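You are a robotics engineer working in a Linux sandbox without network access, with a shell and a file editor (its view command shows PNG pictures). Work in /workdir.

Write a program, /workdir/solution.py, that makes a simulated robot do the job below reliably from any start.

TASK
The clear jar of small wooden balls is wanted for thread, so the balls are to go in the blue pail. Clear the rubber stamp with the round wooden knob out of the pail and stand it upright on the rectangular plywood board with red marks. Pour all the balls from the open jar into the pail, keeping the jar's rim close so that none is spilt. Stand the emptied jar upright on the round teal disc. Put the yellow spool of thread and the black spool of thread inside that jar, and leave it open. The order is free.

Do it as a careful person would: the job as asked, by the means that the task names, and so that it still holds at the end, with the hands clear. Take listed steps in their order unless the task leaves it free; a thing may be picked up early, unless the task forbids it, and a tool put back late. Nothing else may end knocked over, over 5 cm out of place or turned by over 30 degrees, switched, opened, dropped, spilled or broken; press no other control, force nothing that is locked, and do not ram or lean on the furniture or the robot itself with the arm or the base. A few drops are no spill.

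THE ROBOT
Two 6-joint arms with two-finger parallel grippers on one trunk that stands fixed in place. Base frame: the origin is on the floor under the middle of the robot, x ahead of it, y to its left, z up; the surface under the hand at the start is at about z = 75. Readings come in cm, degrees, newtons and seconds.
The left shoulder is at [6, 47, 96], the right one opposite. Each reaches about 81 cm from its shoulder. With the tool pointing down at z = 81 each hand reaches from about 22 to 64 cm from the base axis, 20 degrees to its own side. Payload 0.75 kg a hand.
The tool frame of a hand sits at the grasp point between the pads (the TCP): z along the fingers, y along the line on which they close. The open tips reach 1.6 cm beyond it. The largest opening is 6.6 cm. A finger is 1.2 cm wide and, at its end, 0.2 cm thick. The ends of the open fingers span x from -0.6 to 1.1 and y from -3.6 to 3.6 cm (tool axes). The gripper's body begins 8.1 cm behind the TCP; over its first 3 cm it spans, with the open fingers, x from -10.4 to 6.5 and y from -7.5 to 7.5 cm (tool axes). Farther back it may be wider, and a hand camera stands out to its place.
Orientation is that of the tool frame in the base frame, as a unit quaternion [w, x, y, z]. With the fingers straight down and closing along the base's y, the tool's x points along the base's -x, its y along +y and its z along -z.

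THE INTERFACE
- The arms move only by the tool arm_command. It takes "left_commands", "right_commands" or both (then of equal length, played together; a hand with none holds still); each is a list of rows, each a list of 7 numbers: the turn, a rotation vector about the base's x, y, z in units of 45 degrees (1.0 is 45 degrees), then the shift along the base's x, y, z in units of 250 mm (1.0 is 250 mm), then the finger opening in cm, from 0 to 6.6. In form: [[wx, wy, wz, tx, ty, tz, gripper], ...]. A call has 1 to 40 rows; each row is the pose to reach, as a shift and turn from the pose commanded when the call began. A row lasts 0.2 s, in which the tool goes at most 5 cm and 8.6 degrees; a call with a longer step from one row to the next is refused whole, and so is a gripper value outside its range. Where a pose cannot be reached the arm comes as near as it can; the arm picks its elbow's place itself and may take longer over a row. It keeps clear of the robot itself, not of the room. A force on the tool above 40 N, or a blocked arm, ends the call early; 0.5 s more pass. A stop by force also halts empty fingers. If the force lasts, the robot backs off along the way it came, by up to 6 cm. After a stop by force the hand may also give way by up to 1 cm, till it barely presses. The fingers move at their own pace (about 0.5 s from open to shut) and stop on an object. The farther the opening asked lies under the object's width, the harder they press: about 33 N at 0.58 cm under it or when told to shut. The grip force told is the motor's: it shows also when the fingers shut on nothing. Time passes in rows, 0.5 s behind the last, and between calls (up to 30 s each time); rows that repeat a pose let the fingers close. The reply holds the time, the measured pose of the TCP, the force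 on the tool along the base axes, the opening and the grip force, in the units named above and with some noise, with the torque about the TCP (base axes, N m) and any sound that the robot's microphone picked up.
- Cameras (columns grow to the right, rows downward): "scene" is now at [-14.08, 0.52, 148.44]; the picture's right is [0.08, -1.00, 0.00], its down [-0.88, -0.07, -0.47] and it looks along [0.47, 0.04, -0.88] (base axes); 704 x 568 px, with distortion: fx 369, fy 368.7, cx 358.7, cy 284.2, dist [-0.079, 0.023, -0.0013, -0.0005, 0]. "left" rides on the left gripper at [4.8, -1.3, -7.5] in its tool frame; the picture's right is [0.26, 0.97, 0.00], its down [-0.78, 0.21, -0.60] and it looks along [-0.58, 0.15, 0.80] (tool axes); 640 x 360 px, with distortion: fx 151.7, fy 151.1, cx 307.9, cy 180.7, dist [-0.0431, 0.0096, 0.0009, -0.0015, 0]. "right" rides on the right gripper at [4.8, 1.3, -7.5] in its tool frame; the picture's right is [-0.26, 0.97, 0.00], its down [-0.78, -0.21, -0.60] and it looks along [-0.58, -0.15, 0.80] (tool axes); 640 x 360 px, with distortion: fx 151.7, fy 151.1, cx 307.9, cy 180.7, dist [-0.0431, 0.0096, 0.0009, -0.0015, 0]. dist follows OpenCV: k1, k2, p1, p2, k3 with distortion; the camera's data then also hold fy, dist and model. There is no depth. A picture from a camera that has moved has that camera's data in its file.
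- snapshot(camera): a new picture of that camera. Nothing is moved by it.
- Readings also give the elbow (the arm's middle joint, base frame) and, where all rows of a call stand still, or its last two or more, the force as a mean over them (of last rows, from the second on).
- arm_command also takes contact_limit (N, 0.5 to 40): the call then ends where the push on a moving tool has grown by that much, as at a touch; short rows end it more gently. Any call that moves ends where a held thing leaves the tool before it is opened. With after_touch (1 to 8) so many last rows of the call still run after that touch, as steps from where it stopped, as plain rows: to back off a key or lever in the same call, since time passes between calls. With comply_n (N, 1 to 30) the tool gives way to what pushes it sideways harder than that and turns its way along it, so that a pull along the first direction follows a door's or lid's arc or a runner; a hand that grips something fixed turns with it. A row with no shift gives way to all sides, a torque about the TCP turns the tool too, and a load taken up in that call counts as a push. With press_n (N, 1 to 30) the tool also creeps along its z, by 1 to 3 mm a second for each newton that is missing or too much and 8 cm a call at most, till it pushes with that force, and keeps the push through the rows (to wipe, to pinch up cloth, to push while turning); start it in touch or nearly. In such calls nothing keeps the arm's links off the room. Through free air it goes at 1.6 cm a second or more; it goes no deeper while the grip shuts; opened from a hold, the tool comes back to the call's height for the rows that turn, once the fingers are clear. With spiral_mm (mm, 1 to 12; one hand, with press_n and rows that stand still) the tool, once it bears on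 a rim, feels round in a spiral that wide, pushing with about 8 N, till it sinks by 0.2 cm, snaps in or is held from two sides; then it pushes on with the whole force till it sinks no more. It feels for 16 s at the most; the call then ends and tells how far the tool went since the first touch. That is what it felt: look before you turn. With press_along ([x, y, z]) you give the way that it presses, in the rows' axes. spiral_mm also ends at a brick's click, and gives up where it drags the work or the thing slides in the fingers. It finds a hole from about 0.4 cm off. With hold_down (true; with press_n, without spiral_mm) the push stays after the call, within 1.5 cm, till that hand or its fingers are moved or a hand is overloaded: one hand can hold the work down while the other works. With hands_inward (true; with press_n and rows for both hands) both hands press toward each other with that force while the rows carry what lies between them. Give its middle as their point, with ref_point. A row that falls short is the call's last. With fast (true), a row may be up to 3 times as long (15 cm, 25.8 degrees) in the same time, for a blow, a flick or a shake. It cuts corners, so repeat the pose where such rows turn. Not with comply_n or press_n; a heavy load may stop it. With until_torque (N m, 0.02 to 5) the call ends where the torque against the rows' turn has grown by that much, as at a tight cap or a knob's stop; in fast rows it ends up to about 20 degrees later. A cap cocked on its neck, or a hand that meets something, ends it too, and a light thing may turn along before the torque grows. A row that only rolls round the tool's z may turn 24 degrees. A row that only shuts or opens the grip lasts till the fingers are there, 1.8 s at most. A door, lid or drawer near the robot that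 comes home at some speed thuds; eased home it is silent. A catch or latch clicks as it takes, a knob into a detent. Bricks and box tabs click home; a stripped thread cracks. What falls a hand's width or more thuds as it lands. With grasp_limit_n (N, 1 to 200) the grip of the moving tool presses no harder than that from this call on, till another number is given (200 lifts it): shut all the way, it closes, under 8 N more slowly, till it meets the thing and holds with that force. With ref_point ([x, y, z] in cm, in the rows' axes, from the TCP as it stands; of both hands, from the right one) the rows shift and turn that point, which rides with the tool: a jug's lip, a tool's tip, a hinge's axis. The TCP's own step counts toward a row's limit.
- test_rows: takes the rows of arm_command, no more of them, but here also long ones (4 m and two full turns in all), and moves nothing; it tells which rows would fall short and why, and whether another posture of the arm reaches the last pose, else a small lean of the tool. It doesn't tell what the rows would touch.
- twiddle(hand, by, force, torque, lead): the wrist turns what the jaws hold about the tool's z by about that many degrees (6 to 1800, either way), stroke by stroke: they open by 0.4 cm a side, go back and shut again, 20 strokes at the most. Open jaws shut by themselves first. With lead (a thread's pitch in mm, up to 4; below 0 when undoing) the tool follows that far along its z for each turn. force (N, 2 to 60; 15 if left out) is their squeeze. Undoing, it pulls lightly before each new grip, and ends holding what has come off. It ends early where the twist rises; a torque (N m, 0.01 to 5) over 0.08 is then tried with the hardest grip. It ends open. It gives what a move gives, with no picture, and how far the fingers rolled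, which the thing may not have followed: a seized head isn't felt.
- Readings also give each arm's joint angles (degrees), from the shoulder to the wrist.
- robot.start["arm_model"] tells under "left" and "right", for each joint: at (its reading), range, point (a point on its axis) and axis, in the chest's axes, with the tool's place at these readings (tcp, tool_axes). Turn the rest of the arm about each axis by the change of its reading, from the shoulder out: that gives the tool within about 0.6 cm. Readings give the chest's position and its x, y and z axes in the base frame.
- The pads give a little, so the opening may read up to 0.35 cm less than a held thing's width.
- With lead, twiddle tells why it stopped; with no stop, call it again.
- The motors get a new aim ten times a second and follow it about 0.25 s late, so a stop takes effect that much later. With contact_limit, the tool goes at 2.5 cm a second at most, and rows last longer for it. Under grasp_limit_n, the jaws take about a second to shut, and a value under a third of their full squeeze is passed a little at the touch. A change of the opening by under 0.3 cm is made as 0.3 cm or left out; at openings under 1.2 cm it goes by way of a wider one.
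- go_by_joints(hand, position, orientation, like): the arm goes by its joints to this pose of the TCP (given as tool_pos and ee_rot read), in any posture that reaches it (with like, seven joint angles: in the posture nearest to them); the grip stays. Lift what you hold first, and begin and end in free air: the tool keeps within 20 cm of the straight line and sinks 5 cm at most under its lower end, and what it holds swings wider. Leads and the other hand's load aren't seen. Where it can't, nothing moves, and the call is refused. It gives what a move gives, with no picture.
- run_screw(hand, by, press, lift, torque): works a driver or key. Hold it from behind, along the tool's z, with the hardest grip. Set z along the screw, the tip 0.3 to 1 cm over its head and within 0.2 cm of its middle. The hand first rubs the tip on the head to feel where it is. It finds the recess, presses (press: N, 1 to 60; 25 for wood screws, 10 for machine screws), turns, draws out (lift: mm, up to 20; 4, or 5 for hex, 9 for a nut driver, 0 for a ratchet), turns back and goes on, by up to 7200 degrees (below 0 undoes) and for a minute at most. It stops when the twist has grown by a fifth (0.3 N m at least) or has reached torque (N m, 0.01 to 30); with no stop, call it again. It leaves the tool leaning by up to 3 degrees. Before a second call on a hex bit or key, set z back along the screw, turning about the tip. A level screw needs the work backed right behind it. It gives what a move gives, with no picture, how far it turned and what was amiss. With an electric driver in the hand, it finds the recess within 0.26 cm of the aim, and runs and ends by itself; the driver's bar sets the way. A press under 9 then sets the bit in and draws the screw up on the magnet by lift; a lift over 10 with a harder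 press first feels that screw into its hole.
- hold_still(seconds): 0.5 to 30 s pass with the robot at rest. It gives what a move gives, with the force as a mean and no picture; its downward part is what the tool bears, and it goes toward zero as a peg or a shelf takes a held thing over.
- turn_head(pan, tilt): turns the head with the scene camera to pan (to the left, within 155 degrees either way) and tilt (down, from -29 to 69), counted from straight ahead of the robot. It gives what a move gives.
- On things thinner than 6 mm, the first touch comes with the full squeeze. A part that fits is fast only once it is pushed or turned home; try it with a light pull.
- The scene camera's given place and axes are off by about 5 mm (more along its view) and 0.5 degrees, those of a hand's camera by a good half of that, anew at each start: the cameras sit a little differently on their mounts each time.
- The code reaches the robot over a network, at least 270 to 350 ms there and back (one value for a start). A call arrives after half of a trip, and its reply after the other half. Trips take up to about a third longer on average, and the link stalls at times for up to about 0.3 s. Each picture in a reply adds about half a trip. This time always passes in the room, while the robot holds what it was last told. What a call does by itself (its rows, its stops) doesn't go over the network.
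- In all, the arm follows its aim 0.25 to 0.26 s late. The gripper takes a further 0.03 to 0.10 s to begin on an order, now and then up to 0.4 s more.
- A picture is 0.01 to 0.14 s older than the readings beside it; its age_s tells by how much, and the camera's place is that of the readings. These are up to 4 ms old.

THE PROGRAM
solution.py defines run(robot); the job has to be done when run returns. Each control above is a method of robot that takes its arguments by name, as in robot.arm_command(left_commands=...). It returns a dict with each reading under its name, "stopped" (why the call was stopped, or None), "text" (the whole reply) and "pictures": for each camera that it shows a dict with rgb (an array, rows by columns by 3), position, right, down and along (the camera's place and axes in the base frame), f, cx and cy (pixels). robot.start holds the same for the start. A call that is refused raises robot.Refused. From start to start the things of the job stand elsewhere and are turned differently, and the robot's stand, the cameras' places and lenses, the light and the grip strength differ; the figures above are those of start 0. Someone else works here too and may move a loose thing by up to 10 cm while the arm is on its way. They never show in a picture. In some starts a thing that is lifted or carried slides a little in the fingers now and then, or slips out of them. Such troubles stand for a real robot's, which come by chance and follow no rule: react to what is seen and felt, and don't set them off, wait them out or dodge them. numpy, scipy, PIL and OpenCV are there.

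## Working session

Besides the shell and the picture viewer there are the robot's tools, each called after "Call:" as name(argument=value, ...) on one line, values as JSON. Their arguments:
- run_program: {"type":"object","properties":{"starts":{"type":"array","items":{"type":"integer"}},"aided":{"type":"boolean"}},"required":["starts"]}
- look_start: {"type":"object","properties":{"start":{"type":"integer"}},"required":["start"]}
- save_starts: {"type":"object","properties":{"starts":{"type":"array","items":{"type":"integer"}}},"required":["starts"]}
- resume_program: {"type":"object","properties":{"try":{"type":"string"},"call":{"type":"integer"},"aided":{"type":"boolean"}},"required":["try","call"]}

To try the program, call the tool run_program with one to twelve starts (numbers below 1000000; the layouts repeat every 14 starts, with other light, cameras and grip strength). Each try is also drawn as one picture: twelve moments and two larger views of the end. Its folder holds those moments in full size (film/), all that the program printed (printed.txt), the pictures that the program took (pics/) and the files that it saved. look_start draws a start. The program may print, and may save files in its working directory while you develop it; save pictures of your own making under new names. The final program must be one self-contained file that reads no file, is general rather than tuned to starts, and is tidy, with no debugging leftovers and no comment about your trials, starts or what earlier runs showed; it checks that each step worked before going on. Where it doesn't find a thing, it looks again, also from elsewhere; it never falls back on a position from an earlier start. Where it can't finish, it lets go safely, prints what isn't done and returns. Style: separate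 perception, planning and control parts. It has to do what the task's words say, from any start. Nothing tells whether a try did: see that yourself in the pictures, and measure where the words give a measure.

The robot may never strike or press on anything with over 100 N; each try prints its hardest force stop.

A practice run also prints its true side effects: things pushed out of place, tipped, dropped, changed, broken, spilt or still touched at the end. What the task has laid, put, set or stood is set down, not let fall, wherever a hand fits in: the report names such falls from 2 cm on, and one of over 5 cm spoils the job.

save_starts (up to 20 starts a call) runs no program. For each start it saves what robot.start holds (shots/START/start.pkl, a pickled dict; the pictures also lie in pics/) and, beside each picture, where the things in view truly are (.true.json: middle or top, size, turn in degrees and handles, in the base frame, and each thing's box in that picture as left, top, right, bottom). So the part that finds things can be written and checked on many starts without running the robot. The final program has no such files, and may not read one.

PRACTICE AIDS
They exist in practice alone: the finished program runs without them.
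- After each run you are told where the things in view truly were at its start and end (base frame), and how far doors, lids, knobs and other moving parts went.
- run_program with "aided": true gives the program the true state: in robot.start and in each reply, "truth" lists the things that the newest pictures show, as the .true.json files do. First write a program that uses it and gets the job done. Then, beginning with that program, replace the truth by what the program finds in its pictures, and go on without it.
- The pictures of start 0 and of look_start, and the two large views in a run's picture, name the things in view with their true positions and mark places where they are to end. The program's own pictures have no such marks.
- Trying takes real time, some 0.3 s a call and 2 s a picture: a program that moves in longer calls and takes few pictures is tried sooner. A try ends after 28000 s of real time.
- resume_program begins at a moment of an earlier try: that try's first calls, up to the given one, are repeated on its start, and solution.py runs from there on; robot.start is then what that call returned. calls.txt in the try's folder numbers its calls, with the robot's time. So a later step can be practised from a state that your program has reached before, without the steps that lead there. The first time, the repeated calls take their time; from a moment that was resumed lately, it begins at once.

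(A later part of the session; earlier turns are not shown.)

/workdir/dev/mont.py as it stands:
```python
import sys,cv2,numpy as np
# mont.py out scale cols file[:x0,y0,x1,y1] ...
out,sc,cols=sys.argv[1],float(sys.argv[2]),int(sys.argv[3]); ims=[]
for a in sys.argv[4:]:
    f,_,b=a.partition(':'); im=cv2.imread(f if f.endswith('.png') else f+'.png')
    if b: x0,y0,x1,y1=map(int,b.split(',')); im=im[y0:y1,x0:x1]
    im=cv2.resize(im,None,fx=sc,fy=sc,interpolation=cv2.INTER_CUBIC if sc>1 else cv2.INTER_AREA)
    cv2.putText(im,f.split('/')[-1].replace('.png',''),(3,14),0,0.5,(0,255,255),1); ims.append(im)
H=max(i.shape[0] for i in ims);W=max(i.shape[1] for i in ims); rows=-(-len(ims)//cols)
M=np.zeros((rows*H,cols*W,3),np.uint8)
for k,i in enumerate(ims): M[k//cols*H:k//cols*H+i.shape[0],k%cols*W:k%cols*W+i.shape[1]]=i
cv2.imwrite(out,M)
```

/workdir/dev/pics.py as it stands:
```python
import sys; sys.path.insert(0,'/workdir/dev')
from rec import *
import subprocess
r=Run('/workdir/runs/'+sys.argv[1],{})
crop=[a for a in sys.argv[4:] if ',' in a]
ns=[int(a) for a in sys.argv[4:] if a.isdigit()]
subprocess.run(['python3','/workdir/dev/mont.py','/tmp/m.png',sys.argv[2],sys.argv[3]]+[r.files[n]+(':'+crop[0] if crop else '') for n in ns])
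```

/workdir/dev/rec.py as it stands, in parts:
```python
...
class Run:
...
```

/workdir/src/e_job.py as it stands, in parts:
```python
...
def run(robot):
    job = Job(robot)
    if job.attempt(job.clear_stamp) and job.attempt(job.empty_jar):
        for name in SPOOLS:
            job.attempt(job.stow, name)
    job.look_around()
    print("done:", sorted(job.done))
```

View /tmp/m.png

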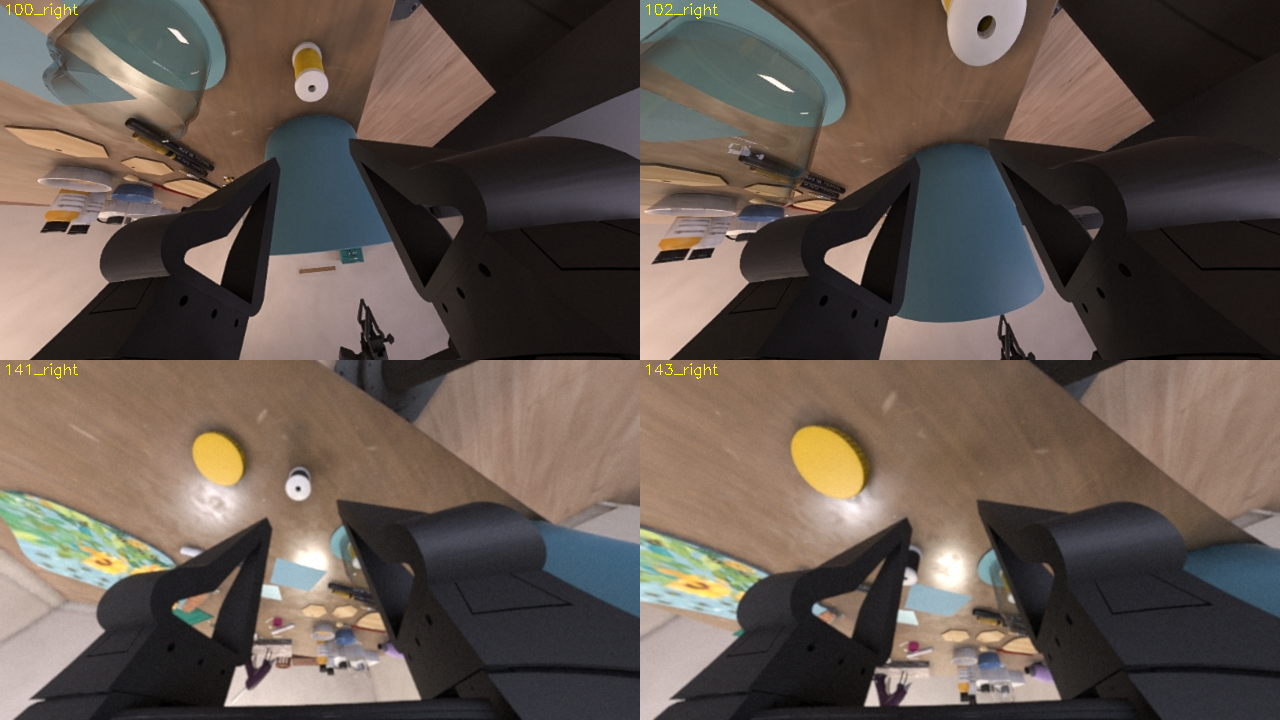

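Call:
run_program(starts=[10,11,12,13,14,15,16,17,18,19,20,21])

```text
start 10: the program ran to its end; ended at 263 s after 165 calls; force stops 0; side effects: none; picture: runs/010_start10/film.png
truly, at the start (base frame, cm): price stamp middle [42.0, 12.0, 79.3], turned -90.0 degrees; plywood offcut middle [40.0, 39.3, 75.3], turned 14.0 degrees; craft ball jar middle [49.3, -32.7, 79.0], turned -20.0 degrees; slop pail middle [42.0, 12.0, 83.5], turned -90.0 degrees; teal wooden round middle [45.4, -5.3, 75.2], turned -84.0 degrees; thread spool middle [36.0, -4.7, 77.1], turned 161.0 degrees; thread spool middle [32.6, -16.2, 77.1], turned 131.0 degrees
truly, at the end (base frame, cm): price stamp middle [39.1, 38.7, 79.5], turned -59.0 degrees; plywood offcut middle [40.0, 39.3, 75.3], turned 14.0 degrees; craft ball jar middle [45.4, -4.8, 79.5], turned 33.0 degrees; slop pail middle [42.0, 12.1, 83.5], turned -90.0 degrees; teal wooden round middle [45.4, -5.3, 75.3], turned -84.0 degrees; thread spool middle [45.7, -4.2, 78.0], turned -171.0 degrees; thread spool middle [45.0, -4.4, 82.3], turned 132.0 degrees; craft ball jar lid middle [40.0, -28.0, 75.6], turned -90.0 degrees
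truly, parts that move: battery box lid turns from 0 (shut) to 150 (open) degrees: -0 at the start, -0 to -0 on the way, -0 at the end; decoupage glue bottle flip lid turns from 0 (shut) to 165 (open) degrees: -0 at the start, -0 to -0 on the way, -0 at the end; brown paint bottle flip lid turns from 0 (shut) to 165 (open) degrees: -0 at the start, -0 to -0 on the way, -0 at the end
Setback: the stamp is not where it was.
Setback: the spool is no longer where it was.
done: ['balls', 'black', 'board', 'jar', 'stamp', 'yellow']
calls 165 real 505 s cpu 13 s

start 11: the program ran to its end; ended at 166 s after 80 calls; force stops 0; side effects: bead jar is still touched; picture: runs/010_start11/film.png
truly, at the start (base frame, cm): price stamp middle [47.0, 12.0, 79.3], turned -90.0 degrees; plywood offcut middle [51.1, 41.6, 75.3], turned 86.0 degrees; craft ball jar middle [50.9, -19.8, 79.0], turned 106.0 degrees; slop pail middle [47.0, 12.0, 83.5], turned -90.0 degrees; teal wooden round middle [47.8, -4.8, 75.2], turned 173.0 degrees; thread spool middle [35.2, -10.0, 77.1], turned 11.0 degrees; thread spool middle [44.0, -17.7, 77.1], turned -132.0 degrees
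truly, at the end (base frame, cm): price stamp middle [51.3, 41.5, 79.5], turned -47.0 degrees; plywood offcut middle [51.3, 41.5, 75.3], turned 86.0 degrees; craft ball jar middle [41.8, -46.3, 103.5], turned 22.0 degrees; slop pail middle [46.9, 12.3, 83.5], turned -90.0 degrees; teal wooden round middle [47.8, -4.8, 75.2], turned 173.0 degrees; thread spool middle [35.2, -10.0, 77.1], turned 11.0 degrees; thread spool middle [44.0, -17.7, 77.1], turned -132.0 degrees; craft ball jar lid middle [45.0, -28.0, 75.6], turned -90.0 degrees; white marker cap middle [63.2, -31.3, 75.8], turned 2.0 degrees; white paint marker middle [63.0, -25.9, 75.7], turned 2.0 degrees; sunflower jar sign middle [74.6, -44.0, 75.6], turned -90.0 degrees; decoupage glue bottle flip lid middle [75.4, -21.0, 84.2], turned to -0.0 degrees (shut 0.0, open 165.0)
truly, parts that move: battery box lid turns from 0 (shut) to 150 (open) degrees: -0 at the start, -0 to -0 on the way, -0 at the end; fairy light switch slides from 0 (shut) to 6 (open) mm: 0 at the start, 0 to 0 on the way, 0 at the end; decoupage glue bottle flip lid turns from 0 (shut) to 165 (open) degrees: -0 at the start, -0 to -0 on the way, -0 at the end
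Setback: the stamp meets something on its way down.
Setback: the pail is no longer where it was.
Setback: the pail is no longer where it was.
Setback: the pail is no longer where it was.
done: ['board', 'stamp']
calls 80 real 361 s cpu 8 s

start 12: the program ran to its end; ended at 203 s after 128 calls; force stops 0; side effects: none; picture: runs/010_start12/film.png
truly, at the start (base frame, cm): price stamp middle [39.7, 5.1, 79.3], turned 38.0 degrees; plywood offcut middle [34.9, 28.7, 75.3], turned -35.0 degrees; craft ball jar middle [49.2, -35.2, 79.0], turned -94.0 degrees; slop pail middle [39.7, 5.1, 83.5], turned 38.0 degrees; teal wooden round middle [47.6, -19.0, 75.2], turned -91.0 degrees; thread spool middle [38.8, -12.9, 77.1], turned 142.0 degrees; thread spool middle [34.6, -25.1, 77.1], turned -60.0 degrees
truly, at the end (base frame, cm): price stamp middle [34.3, 29.5, 79.5], turned 57.0 degrees; plywood offcut middle [34.9, 28.7, 75.3], turned -35.0 degrees; craft ball jar middle [48.1, -18.8, 79.5], turned -56.0 degrees; slop pail middle [39.6, 5.2, 83.5], turned 38.0 degrees; teal wooden round middle [47.6, -19.0, 75.3], turned -91.0 degrees; thread spool middle [48.2, -18.5, 78.0], turned 149.0 degrees; thread spool middle [48.3, -18.7, 82.3], turned -64.0 degrees; craft ball jar lid middle [40.0, -38.0, 75.6], turned -90.0 degrees
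truly, parts that move: battery box lid turns from 0 (shut) to 150 (open) degrees: -0 at the start, -0 to -0 on the way, -0 at the end; decoupage glue bottle flip lid turns from 0 (shut) to 165 (open) degrees: -0 at the start, -0 to -0 on the way, -0 at the end; brown paint bottle flip lid turns from 0 (shut) to 165 (open) degrees: -0 at the start, -0 to -0 on the way, -0 at the end
done: ['balls', 'black', 'board', 'jar', 'stamp', 'yellow']
calls 128 real 434 s cpu 11 s

start 13: the program ran to its end; ended at 225 s after 146 calls; force stops 0; side effects: none; picture: runs/010_start13/film.png
truly, at the start (base frame, cm): price stamp middle [32.6, 2.5, 79.3], turned 99.0 degrees; plywood offcut middle [40.6, 24.0, 75.3], turned 55.0 degrees; craft ball jar middle [45.4, -39.3, 79.0], turned -83.0 degrees; slop pail middle [32.6, 2.5, 83.5], turned 99.0 degrees; teal wooden round middle [42.2, -22.9, 75.2], turned 24.0 degrees; thread spool middle [29.4, -17.2, 77.1], turned 34.0 degrees; thread spool middle [28.8, -31.9, 77.1], turned 11.0 degrees; craft ball jar lid middle [35.0, -38.0, 75.6], turned -90.0 degrees
truly, at the end (base frame, cm): price stamp middle [40.3, 23.6, 79.5], turned 123.0 degrees; plywood offcut middle [40.6, 24.0, 75.3], turned 55.0 degrees; craft ball jar middle [42.2, -22.9, 79.5], turned -58.0 degrees; slop pail middle [32.6, 2.4, 83.5], turned 99.0 degrees; teal wooden round middle [42.2, -22.9, 75.3], turned 24.0 degrees; thread spool middle [42.8, -21.9, 78.0], turned 43.0 degrees; thread spool middle [41.4, -23.6, 82.2], turned 0.0 degrees; craft ball jar lid middle [35.0, -38.0, 75.6], turned -90.0 degrees; battery box lid middle [52.3, 45.5, 76.9], turned to -0.0 degrees (shut 0.0, open 150.0); fairy light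 switch middle [52.2, 41.6, 77.0], slid to 0.0 (shut 0.0, open 0.6); white marker cap middle [53.2, -41.3, 75.8], turned 2.0 degrees; fairy light battery box middle [52.5, 44.7, 75.9], turned -90.0 degrees
truly, parts that move: battery box lid turns from 0 (shut) to 150 (open) degrees: -0 at the start, -0 to -0 on the way, -0 at the end; fairy light switch slides from 0 (shut) to 6 (open) mm: 0 at the start, 0 to 0 on the way, 0 at the end; decoupage glue bottle flip lid turns from 0 (shut) to 165 (open) degrees: -0 at the start, -0 to -0 on the way, -0 at the end; brown paint bottle flip lid turns from 0 (shut) to 165 (open) degrees: -0 at the start, -0 to -0 on the way, -0 at the end
Setback: the stamp is not where it was.
Setback: the yellow spool is not in the jar.
Setback: there is no room for the hand with the yellow.
Setback: there is no room for the hand with the yellow.
Setback: the black spool is not in the jar.
Setback: there is no free way for the hand.
Setback: there is no free way for the hand.
done: ['balls', 'board', 'jar', 'stamp']
calls 146 real 446 s cpu 17 s

start 14: the program ran to its end; ended at 61 s after 34 calls; force stops 0; side effects: stamp tipped; picture: runs/010_start14/film.png
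truly, at the start (base frame, cm): price stamp middle [33.3, 2.9, 79.3], turned 14.0 degrees; plywood offcut middle [38.2, 24.9, 75.3], turned -58.0 degrees; craft ball jar middle [44.6, -37.4, 79.0], turned 88.0 degrees; slop pail middle [33.3, 2.9, 83.5], turned 14.0 degrees; teal wooden round middle [40.1, -15.0, 75.2], turned 83.0 degrees; thread spool middle [29.7, -14.0, 77.1], turned 68.0 degrees; thread spool middle [37.5, -30.6, 77.1], turned -92.0 degrees; craft ball jar lid middle [35.0, -38.0, 75.6], turned -90.0 degrees
truly, at the end (base frame, cm): price stamp middle [31.6, 0.2, 77.0], turned -23.0 degrees; plywood offcut middle [38.2, 24.9, 75.3], turned -58.0 degrees; craft ball jar middle [44.6, -37.4, 79.0], turned 88.0 degrees; slop pail middle [33.2, 2.7, 83.5], turned 14.0 degrees; teal wooden round middle [40.1, -15.0, 75.2], turned 83.0 degrees; thread spool middle [29.7, -14.0, 77.1], turned 68.0 degrees; thread spool middle [37.5, -30.6, 77.1], turned -92.0 degrees; wooden bee middle [51.5, 6.5, 75.3], turned 10.0 degrees; black paint marker middle [51.5, -6.4, 75.7], turned 3.0 degrees; gold paint marker middle [53.9, -4.4, 75.7], turned -3.0 degrees; black marker cap middle [51.8, -11.8, 75.8], turned 3.0 degrees; gold marker cap middle [53.6, -9.8, 75.8], turned -3.0 degrees; wooden bee middle [54.0, 11.0, 75.3], turned -140.0 degrees; wooden bee middle [52.5, 15.5, 75.3], turned -60.0 degrees; round paint brush middle [57.1, 7.5, 75.4], turned 1.0 degrees; bare hexagon tag middle [61.5, -3.5, 75.2], turned -110.0 degrees
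truly, parts that move: battery box lid turns from 0 (shut) to 150 (open) degrees: -0 at the start, -0 to -0 on the way, -0 at the end
Setback: the stamp slipped out of the fingers.
Setback: the fingers did not take the stamp.
Setback: there is no free way for the hand.
Traceback (most recent call last):
  File "solution.py", line 1399, in run
    _run(_Rec(robot))
    ~~~~^^^^^^^^^^^^^
  File "solution.py", line 1351, in run
    job.look_around()
    ~~~~~~~~~~~~~~~^^
  File "solution.py", line 1058, in look_around
    arm.park(self.things)
    ~~~~~~~~^^^^^^^^^^^^^
  File "solution.py", line 965, in park
    self.travel(self.parking(self.wrist), things)
    ~~~~~~~~~~~^^^^^^^^^^^^^^^^^^^^^^^^^^^^^^^^^^
  File "solution.py", line 956, in travel
    self.move(*plan_route(self, self.wrist, self.outline(), self.pose, goal, things))
               ~~~~~~~~~~^^^^^^^^^^^^^^^^^^^^^^^^^^^^^^^^^^^^^^^^^^^^^^^^^^^^^^^^^^^
  File "solution.py", line 782, in plan_route
    raise Setback("there is no free way for the hand")
<run_path>.Setback: there is no free way for the hand

calls 34 real 100 s cpu 5 s

start 15: the program ran to its end; ended at 238 s after 147 calls; force stops 0; side effects: none; picture: runs/010_start15/film.png
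truly, at the start (base frame, cm): price stamp middle [41.7, 8.9, 79.3], turned 4.0 degrees; plywood offcut middle [43.2, 33.9, 75.3], turned 38.0 degrees; craft ball jar middle [54.5, -20.1, 79.0], turned -83.0 degrees; slop pail middle [41.7, 8.9, 83.5], turned 4.0 degrees; teal wooden round middle [45.5, -8.3, 75.2], turned -1.0 degrees; thread spool middle [37.4, -8.0, 77.1], turned -150.0 degrees; thread spool middle [41.5, -21.0, 77.1], turned 27.0 degrees
truly, at the end (base frame, cm): price stamp middle [43.1, 33.8, 79.5], turned 30.0 degrees; plywood offcut middle [43.2, 33.9, 75.3], turned 38.0 degrees; craft ball jar middle [44.5, -8.3, 79.5], turned -41.0 degrees; slop pail middle [41.6, 9.0, 83.5], turned 4.0 degrees; teal wooden round middle [45.5, -8.3, 75.3], turned -1.0 degrees; thread spool middle [45.1, -7.8, 78.0], turned -126.0 degrees; thread spool middle [44.6, -8.2, 82.3], turned 35.0 degrees
truly, parts that move: battery box lid turns from 0 (shut) to 150 (open) degrees: -0 at the start, -0 to -0 on the way, -0 at the end; decoupage glue bottle flip lid turns from 0 (shut) to 165 (open) degrees: -0 at the start, -0 to -0 on the way, -0 at the end; brown paint bottle flip lid turns from 0 (shut) to 165 (open) degrees: -0 at the start, -0 to -0 on the way, -0 at the end
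done: ['balls', 'black', 'board', 'jar', 'stamp', 'yellow']
calls 147 real 471 s cpu 12 s

start 16: the program ran to its end; ended at 218 s after 140 calls; force stops 0; side effects: none; picture: runs/010_start16/film.png
truly, at the start (base frame, cm): price stamp middle [36.5, 9.1, 79.3], turned -74.0 degrees; plywood offcut middle [45.9, 34.3, 75.3], turned 127.0 degrees; craft ball jar middle [48.3, -33.0, 79.0], turned -158.0 degrees; slop pail middle [36.5, 9.1, 83.5], turned -74.0 degrees; teal wooden round middle [33.9, -10.7, 75.2], turned 93.0 degrees; thread spool middle [37.8, -22.3, 77.1], turned 25.0 degrees; thread spool middle [49.8, -24.1, 77.1], turned 43.0 degrees; craft ball jar lid middle [40.0, -33.0, 75.6], turned -90.0 degrees
truly, at the end (base frame, cm): price stamp middle [46.8, 34.1, 79.5], turned -40.0 degrees; plywood offcut middle [46.2, 34.2, 75.3], turned 127.0 degrees; craft ball jar middle [32.9, -10.4, 79.5], turned -124.0 degrees; slop pail middle [36.4, 9.2, 83.5], turned -74.0 degrees; teal wooden round middle [33.9, -10.7, 75.3], turned 93.0 degrees; thread spool middle [33.9, -10.0, 78.0], turned 34.0 degrees; thread spool middle [32.2, -11.2, 82.2], turned 58.0 degrees; craft ball jar lid middle [40.0, -33.0, 75.6], turned -90.0 degrees
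truly, parts that move: battery box lid turns from 0 (shut) to 150 (open) degrees: -0 at the start, -0 to -0 on the way, -0 at the end; fairy light switch slides from 0 (shut) to 6 (open) mm: 0 at the start, 0 to 0 on the way, 0 at the end; decoupage glue bottle flip lid turns from 0 (shut) to 165 (open) degrees: -0 at the start, -0 to -0 on the way, -0 at the end; brown paint bottle flip lid turns from 0 (shut) to 165 (open) degrees: -0 at the start, -0 to -0 on the way, -0 at the end
Setback: the black spool is not in the jar.
Setback: there is no room for the hand with the black.
Setback: there is no room for the hand with the black.
done: ['balls', 'board', 'jar', 'stamp', 'yellow']
calls 140 real 448 s cpu 12 s

start 17: the program ran to its end; ended at 247 s after 146 calls; force stops 0; side effects: none; picture: runs/010_start17/film.png
truly, at the start (base frame, cm): price stamp middle [42.0, 2.0, 79.3], turned -90.0 degrees; plywood offcut middle [37.7, 22.4, 75.3], turned 75.0 degrees; craft ball jar middle [46.7, -28.1, 79.0], turned 77.0 degrees; slop pail middle [42.0, 2.0, 83.5], turned -90.0 degrees; teal wooden round middle [46.0, -16.7, 75.2], turned -176.0 degrees; thread spool middle [29.4, -18.0, 77.1], turned 17.0 degrees; thread spool middle [33.5, -32.8, 77.1], turned 171.0 degrees
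truly, at the end (base frame, cm): price stamp middle [37.5, 21.8, 79.5], turned -86.0 degrees; plywood offcut middle [37.7, 22.4, 75.3], turned 75.0 degrees; craft ball jar middle [45.9, -16.7, 79.5], turned 67.0 degrees; slop pail middle [42.0, 2.0, 83.5], turned -90.0 degrees; teal wooden round middle [46.0, -16.7, 75.3], turned -176.0 degrees; thread spool middle [46.0, -16.6, 78.0], turned 22.0 degrees; thread spool middle [47.0, -16.5, 82.3], turned 179.0 degrees; craft ball jar lid middle [40.0, -38.0, 75.6], turned -90.0 degrees
truly, parts that move: battery box lid turns from 0 (shut) to 150 (open) degrees: -0 at the start, -0 to -0 on the way, -0 at the end; fairy light switch slides from 0 (shut) to 6 (open) mm: 0 at the start, 0 to 0 on the way, 0 at the end; decoupage glue bottle flip lid turns from 0 (shut) to 165 (open) degrees: -0 at the start, -0 to -0 on the way, -0 at the end; brown paint bottle flip lid turns from 0 (shut) to 165 (open) degrees: -0 at the start, -0 to -0 on the way, -0 at the end
Setback: the stamp is not where it was.
Setback: the spool is no longer where it was.
Setback: the yellow spool is not in the jar.
Setback: there is no room for the hand with the yellow.
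done: ['balls', 'black', 'board', 'jar', 'stamp']
calls 146 real 480 s cpu 15 s

start 18: the program ran to its end; ended at 59 s after 36 calls; force stops 0; side effects: none; picture: runs/010_start18/film.png
truly, at the start (base frame, cm): price stamp middle [39.2, 17.2, 79.3], turned -85.0 degrees; plywood offcut middle [35.0, 40.4, 75.3], turned 52.0 degrees; craft ball jar middle [48.4, -17.0, 79.0], turned 175.0 degrees; slop pail middle [39.2, 17.2, 83.5], turned -85.0 degrees; teal wooden round middle [43.2, -6.6, 75.2], turned 88.0 degrees; thread spool middle [30.9, -10.1, 77.1], turned -15.0 degrees; thread spool middle [40.8, -18.5, 77.1], turned 53.0 degrees
truly, at the end (base frame, cm): price stamp middle [35.3, 40.6, 79.5], turned -56.0 degrees; plywood offcut middle [35.1, 40.4, 75.3], turned 52.0 degrees; craft ball jar middle [48.4, -17.0, 79.0], turned 175.0 degrees; slop pail middle [39.2, 17.3, 83.5], turned -85.0 degrees; teal wooden round middle [43.2, -6.6, 75.2], turned 88.0 degrees; thread spool middle [30.9, -10.1, 77.1], turned -15.0 degrees; thread spool middle [40.8, -18.5, 77.1], turned 53.0 degrees; craft ball jar lid middle [40.0, -28.0, 75.6], turned -90.0 degrees; white marker cap middle [58.2, -31.3, 75.8], turned 2.0 degrees; white paint marker middle [58.0, -25.9, 75.7], turned 2.0 degrees; sunflower jar sign middle [69.6, -44.0, 75.6], turned -90.0 degrees; decoupage glue bottle flip lid middle [70.4, -21.0, 84.2], turned to -0.0 degrees (shut 0.0, open 165.0); brown paint bottle flip lid middle [76.2, -20.1, 90.0], turned to -0.0 degrees (shut 0.0, open 165.0); decoupage glue bottle middle [70.5, -21.0, 79.3], turned -82.0 degrees; brown paint bottle cap middle [76.3, -20.1, 88.9], turned -90.0 degrees
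truly, parts that move: battery box lid turns from 0 (shut) to 150 (open) degrees: -0 at the start, -0 to -0 on the way, -0 at the end; decoupage glue bottle flip lid turns from 0 (shut) to 165 (open) degrees: -0 at the start, -0 to -0 on the way, -0 at the end; brown paint bottle flip lid turns from 0 (shut) to 165 (open) degrees: -0 at the start, -0 to -0 on the way, -0 at the end
Setback: there is no free way for the hand.
Setback: there is no free way for the hand.
Setback: there is no free way for the hand.
done: ['board', 'stamp']
calls 36 real 107 s cpu 8 s

start 19: the program ran to its end; ended at 93 s after 49 calls; force stops 0; side effects: none; picture: runs/010_start19/film.png
truly, at the start (base frame, cm): price stamp middle [40.6, 7.9, 79.3], turned 88.0 degrees; plywood offcut middle [46.5, 35.1, 75.3], turned -88.0 degrees; craft ball jar middle [54.6, -21.9, 79.0], turned -44.0 degrees; slop pail middle [40.6, 7.9, 83.5], turned 88.0 degrees; teal wooden round middle [50.9, -10.2, 75.2], turned -27.0 degrees; thread spool middle [39.8, -6.6, 77.1], turned -150.0 degrees; thread spool middle [35.3, -17.9, 77.1], turned 76.0 degrees; craft ball jar lid middle [45.0, -28.0, 75.6], turned -90.0 degrees
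truly, at the end (base frame, cm): price stamp middle [46.0, 34.9, 79.5], turned -132.0 degrees; plywood offcut middle [46.5, 35.1, 75.3], turned -88.0 degrees; craft ball jar middle [54.6, -21.9, 79.0], turned -44.0 degrees; slop pail middle [40.5, 8.2, 83.5], turned 89.0 degrees; teal wooden round middle [50.9, -10.2, 75.2], turned -27.0 degrees; thread spool middle [39.8, -6.6, 77.1], turned -150.0 degrees; thread spool middle [35.3, -17.9, 77.1], turned 76.0 degrees; craft ball jar lid middle [45.0, -28.0, 75.6], turned -90.0 degrees
truly, parts that move: battery box lid turns from 0 (shut) to 150 (open) degrees: -0 at the start, -0 to -0 on the way, -0 at the end
Setback: the stamp slipped out of the fingers.
Setback: the stamp does not stand on the board.
Setback: the stamp is not where it was.
done: []
calls 49 real 162 s cpu 7 s

start 20: the program ran to its end; ended at 252 s after 154 calls; force stops 0; side effects: none; picture: runs/010_start20/film.png
truly, at the start (base frame, cm): price stamp middle [36.0, 17.5, 79.3], turned -94.0 degrees; plywood offcut middle [35.7, 35.8, 75.3], turned -174.0 degrees; craft ball jar middle [49.1, -22.6, 79.0], turned -131.0 degrees; slop pail middle [36.0, 17.5, 83.5], turned -94.0 degrees; teal wooden round middle [44.4, -10.2, 75.2], turned -164.0 degrees; thread spool middle [30.4, -10.5, 77.1], turned -176.0 degrees; thread spool middle [38.3, -23.2, 77.1], turned -80.0 degrees
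truly, at the end (base frame, cm): price stamp middle [35.9, 36.0, 79.5], turned -80.0 degrees; plywood offcut middle [35.7, 35.8, 75.3], turned -174.0 degrees; craft ball jar middle [43.5, -10.9, 79.5], turned -171.0 degrees; slop pail middle [36.0, 17.6, 83.5], turned -94.0 degrees; teal wooden round middle [44.4, -10.2, 75.3], turned -164.0 degrees; thread spool middle [43.2, -9.8, 78.0], turned 167.0 degrees; thread spool middle [44.1, -11.9, 82.2], turned -110.0 degrees; craft ball jar lid middle [40.0, -33.0, 75.6], turned -90.0 degrees
truly, parts that move: battery box lid turns from 0 (shut) to 150 (open) degrees: -0 at the start, -0 to -0 on the way, -0 at the end; decoupage glue bottle flip lid turns from 0 (shut) to 165 (open) degrees: -0 at the start, -0 to -0 on the way, -0 at the end; brown paint bottle flip lid turns from 0 (shut) to 165 (open) degrees: -0 at the start, -0 to -0 on the way, -0 at the end
Setback: the spool is no longer where it was.
Setback: the yellow spool is not in the jar.
Setback: there is no room for the hand with the yellow.
done: ['balls', 'black', 'board', 'jar', 'stamp']
calls 154 real 487 s cpu 14 s

start 21: the program ran to its end; ended at 222 s after 141 calls; force stops 0; side effects: none; picture: runs/010_start21/film.png
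truly, at the start (base frame, cm): price stamp middle [36.5, 12.2, 79.3], turned -106.0 degrees; plywood offcut middle [41.0, 35.1, 75.3], turned 57.0 degrees; craft ball jar middle [50.2, -34.0, 79.0], turned -2.0 degrees; slop pail middle [36.5, 12.2, 83.5], turned -106.0 degrees; teal wooden round middle [40.3, -12.4, 75.2], turned -113.0 degrees; thread spool middle [29.2, -4.3, 77.1], turned -128.0 degrees; thread spool middle [33.7, -23.3, 77.1], turned -141.0 degrees
truly, at the end (base frame, cm): price stamp middle [40.9, 34.7, 79.5], turned -76.0 degrees; plywood offcut middle [41.0, 35.1, 75.3], turned 57.0 degrees; craft ball jar middle [40.2, -12.4, 79.5], turned 6.0 degrees; slop pail middle [36.3, 12.4, 83.5], turned -105.0 degrees; teal wooden round middle [40.3, -12.4, 75.3], turned -113.0 degrees; thread spool middle [40.5, -11.9, 78.0], turned -119.0 degrees; thread spool middle [40.9, -12.3, 82.3], turned -120.0 degrees; craft ball jar lid middle [40.0, -33.0, 75.6], turned -90.0 degrees
truly, parts that move: battery box lid turns from 0 (shut) to 150 (open) degrees: -0 at the start, -0 to -0 on the way, -0 at the end; decoupage glue bottle flip lid turns from 0 (shut) to 165 (open) degrees: -0 at the start, -0 to -0 on the way, -0 at the end; brown paint bottle flip lid turns from 0 (shut) to 165 (open) degrees: -0 at the start, -0 to -0 on the way, -0 at the end
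Setback: the spool is no longer where it was.
done: ['balls', 'black', 'board', 'jar', 'stamp', 'yellow']
calls 141 real 450 s cpu 13 s
```

```bash
cd /workdir && f(){ grep -v "^   \. located" runs/010_start$1/trace.txt | cut -c1-175 | sed 's/np.float64//g; s/array//g; s/clear_stamp\///; s/empty_jar\///' ; }; echo 19; f 19 | sed -n 14,75p | grep -v "settle l 1 rows"; echo 14; f 14 | grep -B2 -A3 "slipped"
```

```text
19
#9 t17 take_stamp/settle l 4 rows d[-0.08  0.15 -5.81] g5.4 -> [41.1   7.92 86.35] F[ 2. -4.  5.] w5.41
#11 take_stamp/look snapshot left
   . knob Circle(centre=([40.59,  7.84, 81.52]), scale=(0.8190877207077982), support=(0.4444444444444444)) 0.29204455837607385
#12 t19 take_stamp/settle l 2 rows d[ 0.14  0.   -3.16] g5.4 -> [41.15  8.07 82.69] F[ 3. -3.  6.] w5.41
#13 t21 take_stamp/grasp/set_opening l 2 rows d[0. 0. 0.] g0.0 -> [41.15  8.07 82.58] F[-3.  3.  5.] w2.98
#14 take_stamp/look snapshot left
#15 t24 take_stamp/withdraw l 3 rows d[0. 0. 5.] g0.0 -> [40.74  8.55 85.13] F[-2.  3. -2.] w0.0 stopped in row 3 (left hand): the held thing left the tool; the co
Setback: the stamp slipped out of the fingers.
#16 t26 attempt/retreat/withdraw l 3 rows d[0. 0. 5.] g0.0 -> [40.5   8.91 88.37] F[-2.  2. -9.] w0.0
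#17 t31 look_around/park/travel l 22 rows d[-9.98 38.35 23.67] g0.0 -> [ 30.88  46.65 114.52] F[ -8.   2. -12.] w0.0
#18 look_around/head_view snapshot scene
   . things {'pail': [40.1, 8.4], 'board': [45.7, 35.7], 'disc': [50.4, -9.7], 'jar': [53.2, -20.8], 'yellow': [39.1, -6.2], 'black': [34.7, -17.5]}
#19 t37 take_stamp/travel l 16 rows d[  9.01 -35.66 -11.87] g6.6 -> [ 40.06  10.88 101.02] F[ 16. -16.   4.] w6.59
#20 take_stamp/look snapshot left
   . rim [40.08  8.53 92.18] 0.56217295 [40.11  8.4  75.  ]
   . knob Circle(centre=([39.55,  8.3 , 81.58]), scale=(0.8531144649360048), support=(0.7777777777777778)) 0.2374517645686865
   . grip 81 -110.0 [-0.53 -0.22  0.4 ]
#21 t43 take_stamp/settle l 22 rows d[-0.02 -1.44 -5.57] g5.4 -> [39.87  9.71 96.81] F[-16.  15.  -6.] w5.41
#22 t47 take_stamp/settle l 16 rows d[ 0.15 -1.23 -5.2 ] g5.4 -> [40.04  8.55 91.62] F[-18.  19.  -4.] w5.41
#23 take_stamp/look snapshot left
   . knob Circle(centre=([39.2 ,  8.21, 81.57]), scale=(0.9070699869774993), support=(0.8472222222222222)) 0.23481548354029655
#24 t50 take_stamp/settle l 4 rows d[-0.38 -0.18 -5.77] g5.4 -> [39.9   8.34 86.3 ] F[ 4. -3.  7.] w5.41
#26 take_stamp/look snapshot left
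   . knob Circle(centre=([39.23,  8.24, 81.52]), scale=(0.9385898218874061), support=(0.6388888888888888)) 0.3472479276359081
#27 t52 take_stamp/settle l 2 rows d[ 0.1   0.07 -3.14] g5.4 -> [39.63  8.37 82.72] F[ 3. -4.  6.] w5.41
#28 t54 take_stamp/grasp/set_opening l 2 rows d[0. 0. 0.] g0.0 -> [39.67  8.35 82.61] F[ 8. -6.  8.] w2.98
#29 take_stamp/look snapshot left
#30 t56 take_stamp/withdraw l 3 rows d[0. 0. 5.] g0.0 -> [39.22  8.73 84.9 ] F[-1.  2. -8.] w2.98
#31 t61 stand_stamp/travel l 22 rows d[ 6.23 18.93 16.91] g0.0 -> [ 46.08  26.87 103.06] F[15. -9.  3.] w2.98
#32 t64 stand_stamp/travel l 11 rows d[ 1.93  8.58 -9.25] g0.0 -> [47.78 35.58 95.5 ] F[ 3. -1.  6.] w2.94
#33 stand_stamp/look snapshot left
   . board [45.9 36.  75.6] 0.5234672806879701 [45.7 35.7 75.6]
#34 t68 set_down/sink/settle l 6 rows d[-1.2   0.27 -9.86] g0.0 -> [46.58 35.82 85.68] F[ 2. -2.  7.] w2.94
#36 t70 stand_stamp/set_down/sink l 1 rows d[ 0.07  0.07 -0.35] g0.0 -> [46.43 35.91 83.54] F[-5. -0.  4.] w2.94
#37 t71 stand_stamp/set_down/sink l 1 rows d[ 0.14 -0.07 -0.35] g0.0 -> [46.64 35.95 83.31] F[2. 0. 8.] w2.94
#38 t72 stand_stamp/set_down/sink l 1 rows d[-0.07 -0.11 -0.35] g0.0 -> [46.85 35.89 83.32] F[ 3.  1. 11.] w2.94
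#39 t73 stand_stamp/set_down/sink l 1 rows d[-0.28 -0.05 -0.35] g0.0 -> [46.93 35.76 83.25] F[ 6. -1. 11.] w2.94
#40 t75 set_down/release/set_opening l 2 rows d[0. 0. 0.] g6.6 -> [46.46 35.82 82.6 ] F[ 2. -2.  6.] w6.59
#41 t76 stand_stamp/withdraw l 3 rows d[0. 0. 5.] g6.6 -> [45.73 36.04 85.76] F[ -2.  -0. -10.] w6.59
#42 stand_stamp/look snapshot left
   . stamp at [46.42 35.93 75.98] 0.042879324
Setback: the stamp does not stand on the board.
#43 t78 attempt/retreat/withdraw l 3 rows d[0. 0. 5.] g6.6 -> [45.98 36.05 90.8 ] F[ -1.  -0. -10.] w6.59
#44 t82 look_around/park/travel l 14 rows d[-15.56  10.86  21.34] g6.6 -> [ 31.47  46.59 113.55] F[14. -2.  8.] w6.59
#45 look_around/head_view snapshot scene
   . things {'pail': [40.0, 8.4], 'board': [45.9, 35.7], 'disc': [50.4, -9.7], 'jar': [53.2, -20.8], 'yellow': [39.1, -6.2], 'black': [34.7, -17.5], 'stamp': [45.9, 36.0]}
#46 t87 take_stamp/travel l 16 rows d[  8.22 -35.96 -10.8 ] g6.6 -> [ 39.26  10.82 101.57] F[ 14. -14.   6.] w6.59
#47 take_stamp/look snapshot left
   . rim [40.03  8.73 92.22] 0.54253125 [40.01  8.39 75.  ]
   . knob None 0.04013349860906601
Setback: the stamp is not where it was.
#48 t92 look_around/park/travel l 16 rows d[-8.68 36.25 10.6 ] g6.6 -> [ 30.92  47.04 113.39] F[12. -1.  8.] w6.59
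#49 look_around/head_view snapshot scene
   . things {'pail': [40.1, 8.4], 'board': [45.9, 35.7], 'disc': [50.4, -9.7], 'jar': [53.2, -20.8], 'yellow': [39.1, -6.2], 'black': [34.7, -17.5], 'stamp': [45.9, 36.0]}
done: []
calls 49 real 162 s cpu 7 s
14
#16 t26 take_stamp/withdraw l 3 rows d[0. 0. 5.] g0.0 -> [32.74  3.11 85.79] F[-2.  4. -9.] w3.17
#17 t27 stand_stamp/travel l 15 rows d[ 6.17 21.24  8.41] g0.0 -> [32.92  3.   86.86] F[-1.  3. -1.] w0.0 stopped in row 1 (left hand): the held thing left the too
Setback: the stamp slipped out of the fingers.
#18 t29 attempt/retreat/withdraw l 3 rows d[0. 0. 5.] g0.0 -> [32.69  3.12 90.21] F[-2.  4. -9.] w0.0
#19 t34 look_around/park/travel l 22 rows d[-4.06 42.59 22.37] g0.0 -> [ 28.75  45.36 114.76] F[ -8.  -0. -13.] w0.0
#20 look_around/head_view snapshot scene
```

```bash
cd /workdir && f(){ cat runs/010_start$1/trace.txt | cut -c1-175 | sed 's/np.float64//g; s/array//g; s/clear_stamp\///; s/empty_jar\///' ; }; echo 11; f 11 | sed -n '18,52p'; f 11 | grep -B8 -m1 "pail is no"; f 11 | grep "rim "; for s in 10 13 17; do echo $s; f $s | grep -B4 -m1 "stamp is not"; done
```

```text
11
#12 take_stamp/look snapshot left
   . knob Circle(centre=([47.87, 12.06, 81.47]), scale=(0.8848257745890684), support=(0.5555555555555556)) 0.39442939683794975
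#13 t24 take_stamp/settle l 2 rows d[-0.18  0.05 -3.11] g5.4 -> [47.44 11.99 82.68] F[ 5. -5.  6.] w5.41
#14 t26 take_stamp/grasp/set_opening l 2 rows d[0. 0. 0.] g0.0 -> [47.44 11.96 82.48] F[ 7. -7.  8.] w2.99
#15 take_stamp/look snapshot left
#16 t28 take_stamp/withdraw l 3 rows d[0. 0. 5.] g0.0 -> [46.8  12.54 84.82] F[ -3.   3. -10.] w2.99
#17 t33 stand_stamp/travel l 17 rows d[ 5.98 28.67  8.86] g0.0 -> [53.52 40.5  96.49] F[ 8. -2.  6.] w2.99
#18 stand_stamp/look snapshot left
   . located [-2.72 -0.47 -1.2 ] [ 0.77  0.26 -0.1 ] matches 23 
   . board [51.9 41.4 75.6] 0.5471066468867223 [51.65 41.2  75.6 ]
#19 t36 set_down/sink/settle l 7 rows d[ -2.22   0.68 -11.09] g0.0 -> [51.21 41.24 85.71] F[ 5. -1.  6.] w2.99
#20 t38 set_down/sink/settle l 2 rows d[ 0.1  -0.09 -1.83] g0.0 -> [51.1  41.23 83.63] F[-2.  0.  4.] w2.99
#21 t39 set_down/sink/settle l 1 rows d[ 0.21 -0.08  0.25] g0.0 -> [51.24 41.13 83.56] F[-3.  0.  2.] w2.99
#22 t40 set_down/sink/settle l 1 rows d[0.07 0.02 0.32] g0.0 -> [51.26 41.12 83.56] F[-8.  0. -1.] w2.99
#23 t41 set_down/sink/settle l 1 rows d[0.05 0.03 0.32] g0.0 -> [51.12 41.17 83.57] F[-7.  1. -4.] w2.99
#24 t42 set_down/sink/settle l 1 rows d[ 0.19 -0.02  0.31] g0.0 -> [51.19 41.21 83.6 ] F[-2. -1. -4.] w2.99
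#25 t43 stand_stamp/set_down/sink l 1 rows d[ 0.12 -0.06 -0.35] g0.0 -> [51.42 41.3  83.67] F[-9.  2. -1.] w2.99
#26 t44 stand_stamp/set_down/sink l 1 rows d[-0.11 -0.15 -0.35] g0.0 -> [51.62 41.1  83.71] F[-1.  1.  2.] w2.99
Setback: the stamp meets something on its way down.
#27 t46 attempt/retreat/withdraw l 3 rows d[0. 0. 5.] g0.0 -> [51.2  41.18 87.06] F[ -3.   0. -10.] w2.99
#28 t50 look_around/park/travel l 16 rows d[-21.97   5.56  25.04] g0.0 -> [ 30.46  46.56 114.02] F[12. -2.  8.] w2.99
#29 look_around/head_view snapshot scene
   . things {'pail': [47.7, 12.0], 'board': [51.7, 41.2], 'disc': [48.3, -5.1], 'jar': [51.2, -20.4], 'yellow': [35.5, -10.3], 'black': [44.4, -18.0]}
#30 t55 stand_stamp/travel l 14 rows d[ 22.09  -5.54 -20.34] g0.0 -> [52.12 41.02 94.11] F[5. 0. 6.] w2.99
#31 stand_stamp/look snapshot left
   . located [-2.66 -0.38 -0.79] [ 0.83  0.21 -0.19] matches 28 
   . board [52.   41.45 75.6 ] 0.5381707210456858 [51.65 41.2  75.6 ]
#32 t58 set_down/sink/settle l 5 rows d[-0.66  0.23 -8.48] g0.0 -> [51.34 41.14 85.5 ] F[ 5. -1.  6.] w2.99
#33 t60 set_down/sink/settle l 1 rows d[ 0.01  0.11 -1.54] g0.0 -> [51.32 41.16 84.03] F[ 5. -0.  6.] w2.99
#34 t61 stand_stamp/set_down/sink l 1 rows d[ 0.03  0.09 -0.35] g0.0 -> [51.34 41.2  83.66] F[ 5. -2.  6.] w2.99
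#35 t62 stand_stamp/set_down/sink l 1 rows d[ 0.01  0.05 -0.35] g0.0 -> [51.35 41.33 83.34] F[ 4. -2.  5.] w2.99
#36 t63 stand_stamp/set_down/sink l 1 rows d[ 0.   -0.08 -0.35] g0.0 -> [51.23 41.44 82.79] F[-10.   2.   3.] w2.99
#37 t64 stand_stamp/set_down/sink l 1 rows d[ 0.12 -0.19 -0.35] g0.0 -> [51.37 41.38 82.76] F[-3.  2.  9.] w2.99
#38 t65 stand_stamp/set_down/sink l 1 rows d[-0.02 -0.13 -0.35] g0.0 -> [51.52 41.37 82.73] F[-3.  2. 13.] w2.99
#39 t68 set_down/release/set_opening l 2 rows d[0. 0. 0.] g6.6 -> [51.5  41.37 82.73] F[-6.  1. -0.] w6.6
#58 take_jar/look snapshot right
#59 t101 take_jar/withdraw r 3 rows d[0. 0. 5.] g0.0 -> [ 51.   -19.2   83.22] F[ 16.   4. -11.] w5.3
#60 t106 pour/travel r 18 rows d[-1.59 32.15 18.17] g0.0 -> [ 49.82  13.28 102.48] F[-12. -22.   3.] w5.3
#61 pour/look snapshot right
#62 t111 attempt/pour r 20 rows d[-3.94  1.16 -3.57] g0.0 -> [45.52 14.36 98.8 ] F[-10. -23.  -2.] w5.24
#63 pour/look snapshot right
   . rim [45.2   9.37 92.02] 0.40444925 [47.69 12.   75.  ]
#64 t117 attempt/pour r 20 rows d[ 3.91 -1.43  4.67] g0.0 -> [ 49.74  13.31 101.1 ] F[13. 22. -7.] w5.24
Setback: the pail is no longer where it was.
   . rim [47.52 12.18 92.18] 0.6095923 [47.74 11.65 75.  ]
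   . rim [45.2   9.37 92.02] 0.40444925 [47.69 12.   75.  ]
   . rim [45.54  9.66 91.86] 0.36000562 [47.66 11.98 75.  ]
   . rim [45.53  9.35 91.8 ] 0.37722883 [47.65 11.97 75.  ]
10
#9 t17 take_stamp/settle l 4 rows d[ 0.34  0.   -5.52] g5.4 -> [42.23 11.18 86.64] F[ 5. -4.  6.] w5.38
#10 t18 take_stamp/settle l 1 rows d[-0.05  0.38 -0.4 ] g5.4 -> [42.16 11.55 86.07] F[ 5. -6.  5.] w5.38
#11 take_stamp/look snapshot left
   . knob None 0.3258706957101822
Setback: the stamp is not where it was.
13
#9 t16 take_stamp/settle l 4 rows d[ 0.03 -0.07 -5.74] g5.4 -> [32.54  1.64 86.56] F[ 3. -4.  7.] w5.4
#10 t17 take_stamp/settle l 1 rows d[-0.16  0.21 -0.44] g5.4 -> [32.38  1.84 86.05] F[-2.  5.  2.] w5.4
#11 take_stamp/look snapshot left
   . knob None 0.30579064339399337
Setback: the stamp is not where it was.
17
#10 t19 take_stamp/settle l 4 rows d[ 0.07 -0.13 -5.49] g5.4 -> [42.49  1.75 86.99] F[ 4. -3.  6.] w5.4
#11 t20 take_stamp/settle l 1 rows d[-0.2   0.2  -0.81] g5.4 -> [42.24  2.01 85.84] F[ 5. -5.  4.] w5.4
#12 take_stamp/look snapshot left
   . knob None 0.3331605069339275
Setback: the stamp is not where it was.
```

```bash
cd /workdir && cat > dev/pp.py <<'E'
# pp.py scale cols [crop] run:n ...
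import sys; sys.path.insert(0,'/workdir/dev')
from rec import *
import subprocess
crop=[a for a in sys.argv[3:] if ',' in a]; runs={}; fs=[]
for a in sys.argv[3:]:
    if ':' in a:
        r,ns=a.split(':'); 
        if r not in runs: runs[r]=Run('/workdir/runs/'+r.replace('s','_start'),{})
        fs+=[runs[r].files[int(n)]+(':'+crop[0] if crop else '') for n in ns.split('+')]
subprocess.run(['python3','/workdir/dev/mont.py','/tmp/m.png',sys.argv[1],sys.argv[2]]+fs)
E
python3 dev/pp.py 1.0 4 160,20,480,260 010s10:11 010s13:11 010s17:12 010s19:11+14+42 010s14:15 009s8:16
```

```text
(no output)
```

View /tmp/m.png

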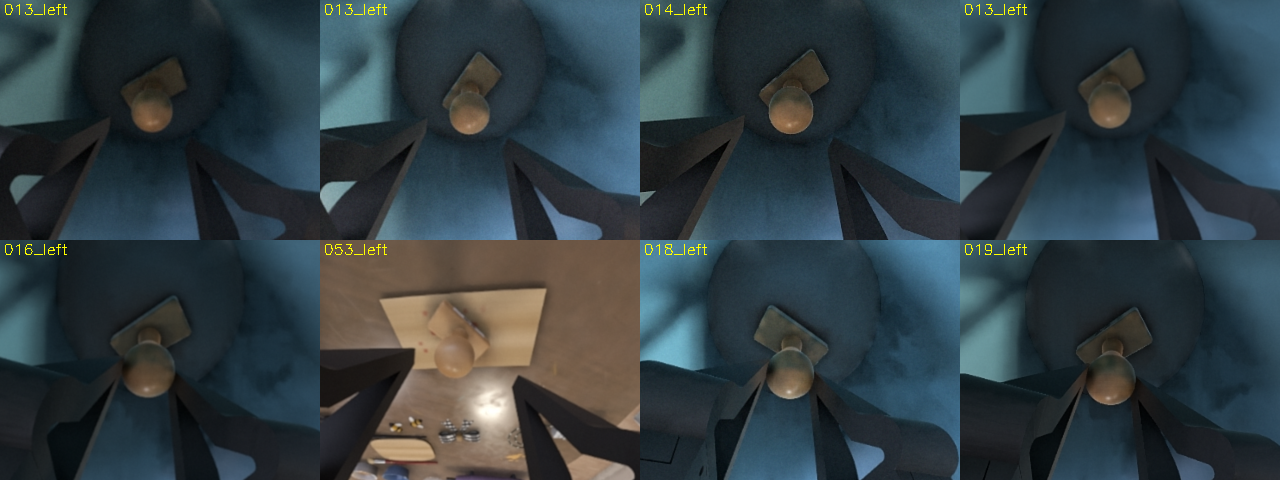

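```bash
cd /workdir && f(){ cat runs/010_start$1/trace.txt | cut -c1-175 | sed 's/np.float64//g; s/array//g; s/clear_stamp\///; s/empty_jar\///' ; }; f 18 | grep -B5 -A1 -m1 "no free"; for s in 10 12 13 15 16 17 20 21; do echo $s $(f $s | grep -B3 "thread {" | grep -o "^#[0-9]*\|'[a-z]*': ([0-9]*\.[0-9]\{1,2\}\|[0-9.]\{6,\} \[" | tr '\n' ' '); done; f 13 | grep -B3 -m1 "no free"
```

```text
   . stamp at [36.14 40.88 75.82] 0.38347736
#31 t48 look_around/park/travel l 12 rows d[-5.11  5.76 25.93] g6.6 -> [ 30.06  46.25 112.58] F[13. -2.  7.] w6.57
#32 look_around/head_view snapshot scene
   . things {'pail': [39.9, 17.9], 'board': [35.7, 40.8], 'disc': [44.0, -6.3], 'jar': [48.0, -16.0], 'yellow': [31.5, -9.8], 'black': [41.4, -18.2], 'stamp': [35.8, 40.9]}
#33 t54 take_jar/bend_wrist r go_by_joints -> [ 44.   -47.04 101.95] F[ 1. -2.  8.] w6.6
Setback: there is no free way for the hand.
#34 look_around/head_view snapshot scene
10 #126 0.14401618 [ 'yellow': (1.14 'black': (0.0 #162 0.15247236 [ 'yellow': (0.0 'black': (2.84
12 #99 0.15271977 [ 'yellow': (0.50 'black': (0.0 #126 0.15309803 [ 'yellow': (0.50 'black': (3.47
13 #113 0.1422408 [ 'yellow': (0.38 'black': (0.0 #142 0.1488263 [ 'yellow': (0.0 'black': (0.22
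15 #110 0.17045656 [ 'yellow': (0.81 'black': (0.0 #145 0.16058752 [ 'yellow': (0.0 'black': (2.69
16 #105 0.13861826 [ 'yellow': (0.88 'black': (0.0 #136 0.14021759 [ 'yellow': (0.0 'black': (0.38
17 #116 0.14350481 [ 'yellow': (0.0 'black': (0.0 #144 0.10762996 [ 'yellow': (0.34 'black': (2.44
20 #123 0.15253359 [ 'yellow': (0.17 'black': (0.0 #152 0.13524362 [ 'yellow': (0.84 'black': (3.20
21 #112 0.15944771 [ 'yellow': (0.76 'black': (0.0 #139 0.12112886 [ 'yellow': (1.37 'black': (3.46
#144 stow/look_around/head_view snapshot scene
   . things {'pail': [33.1, 2.7], 'board': [40.9, 24.7], 'disc': [42.6, -22.4], 'stamp': [41.1, 24.8], 'jar': [42.7, -22.6], 'yellow': [43.8, -21.7], 'black': [45.7, -25.3]}
   . spool grip 74 110.0
Setback: there is no free way for the hand.
```

```bash
cd /workdir && python3 dev/pp.py 1.3 4 200,0,446,200 010s13:113+142 010s16:136 010s17:116+144 010s20:123+152 010s12:99
```

```text
(no output)
```

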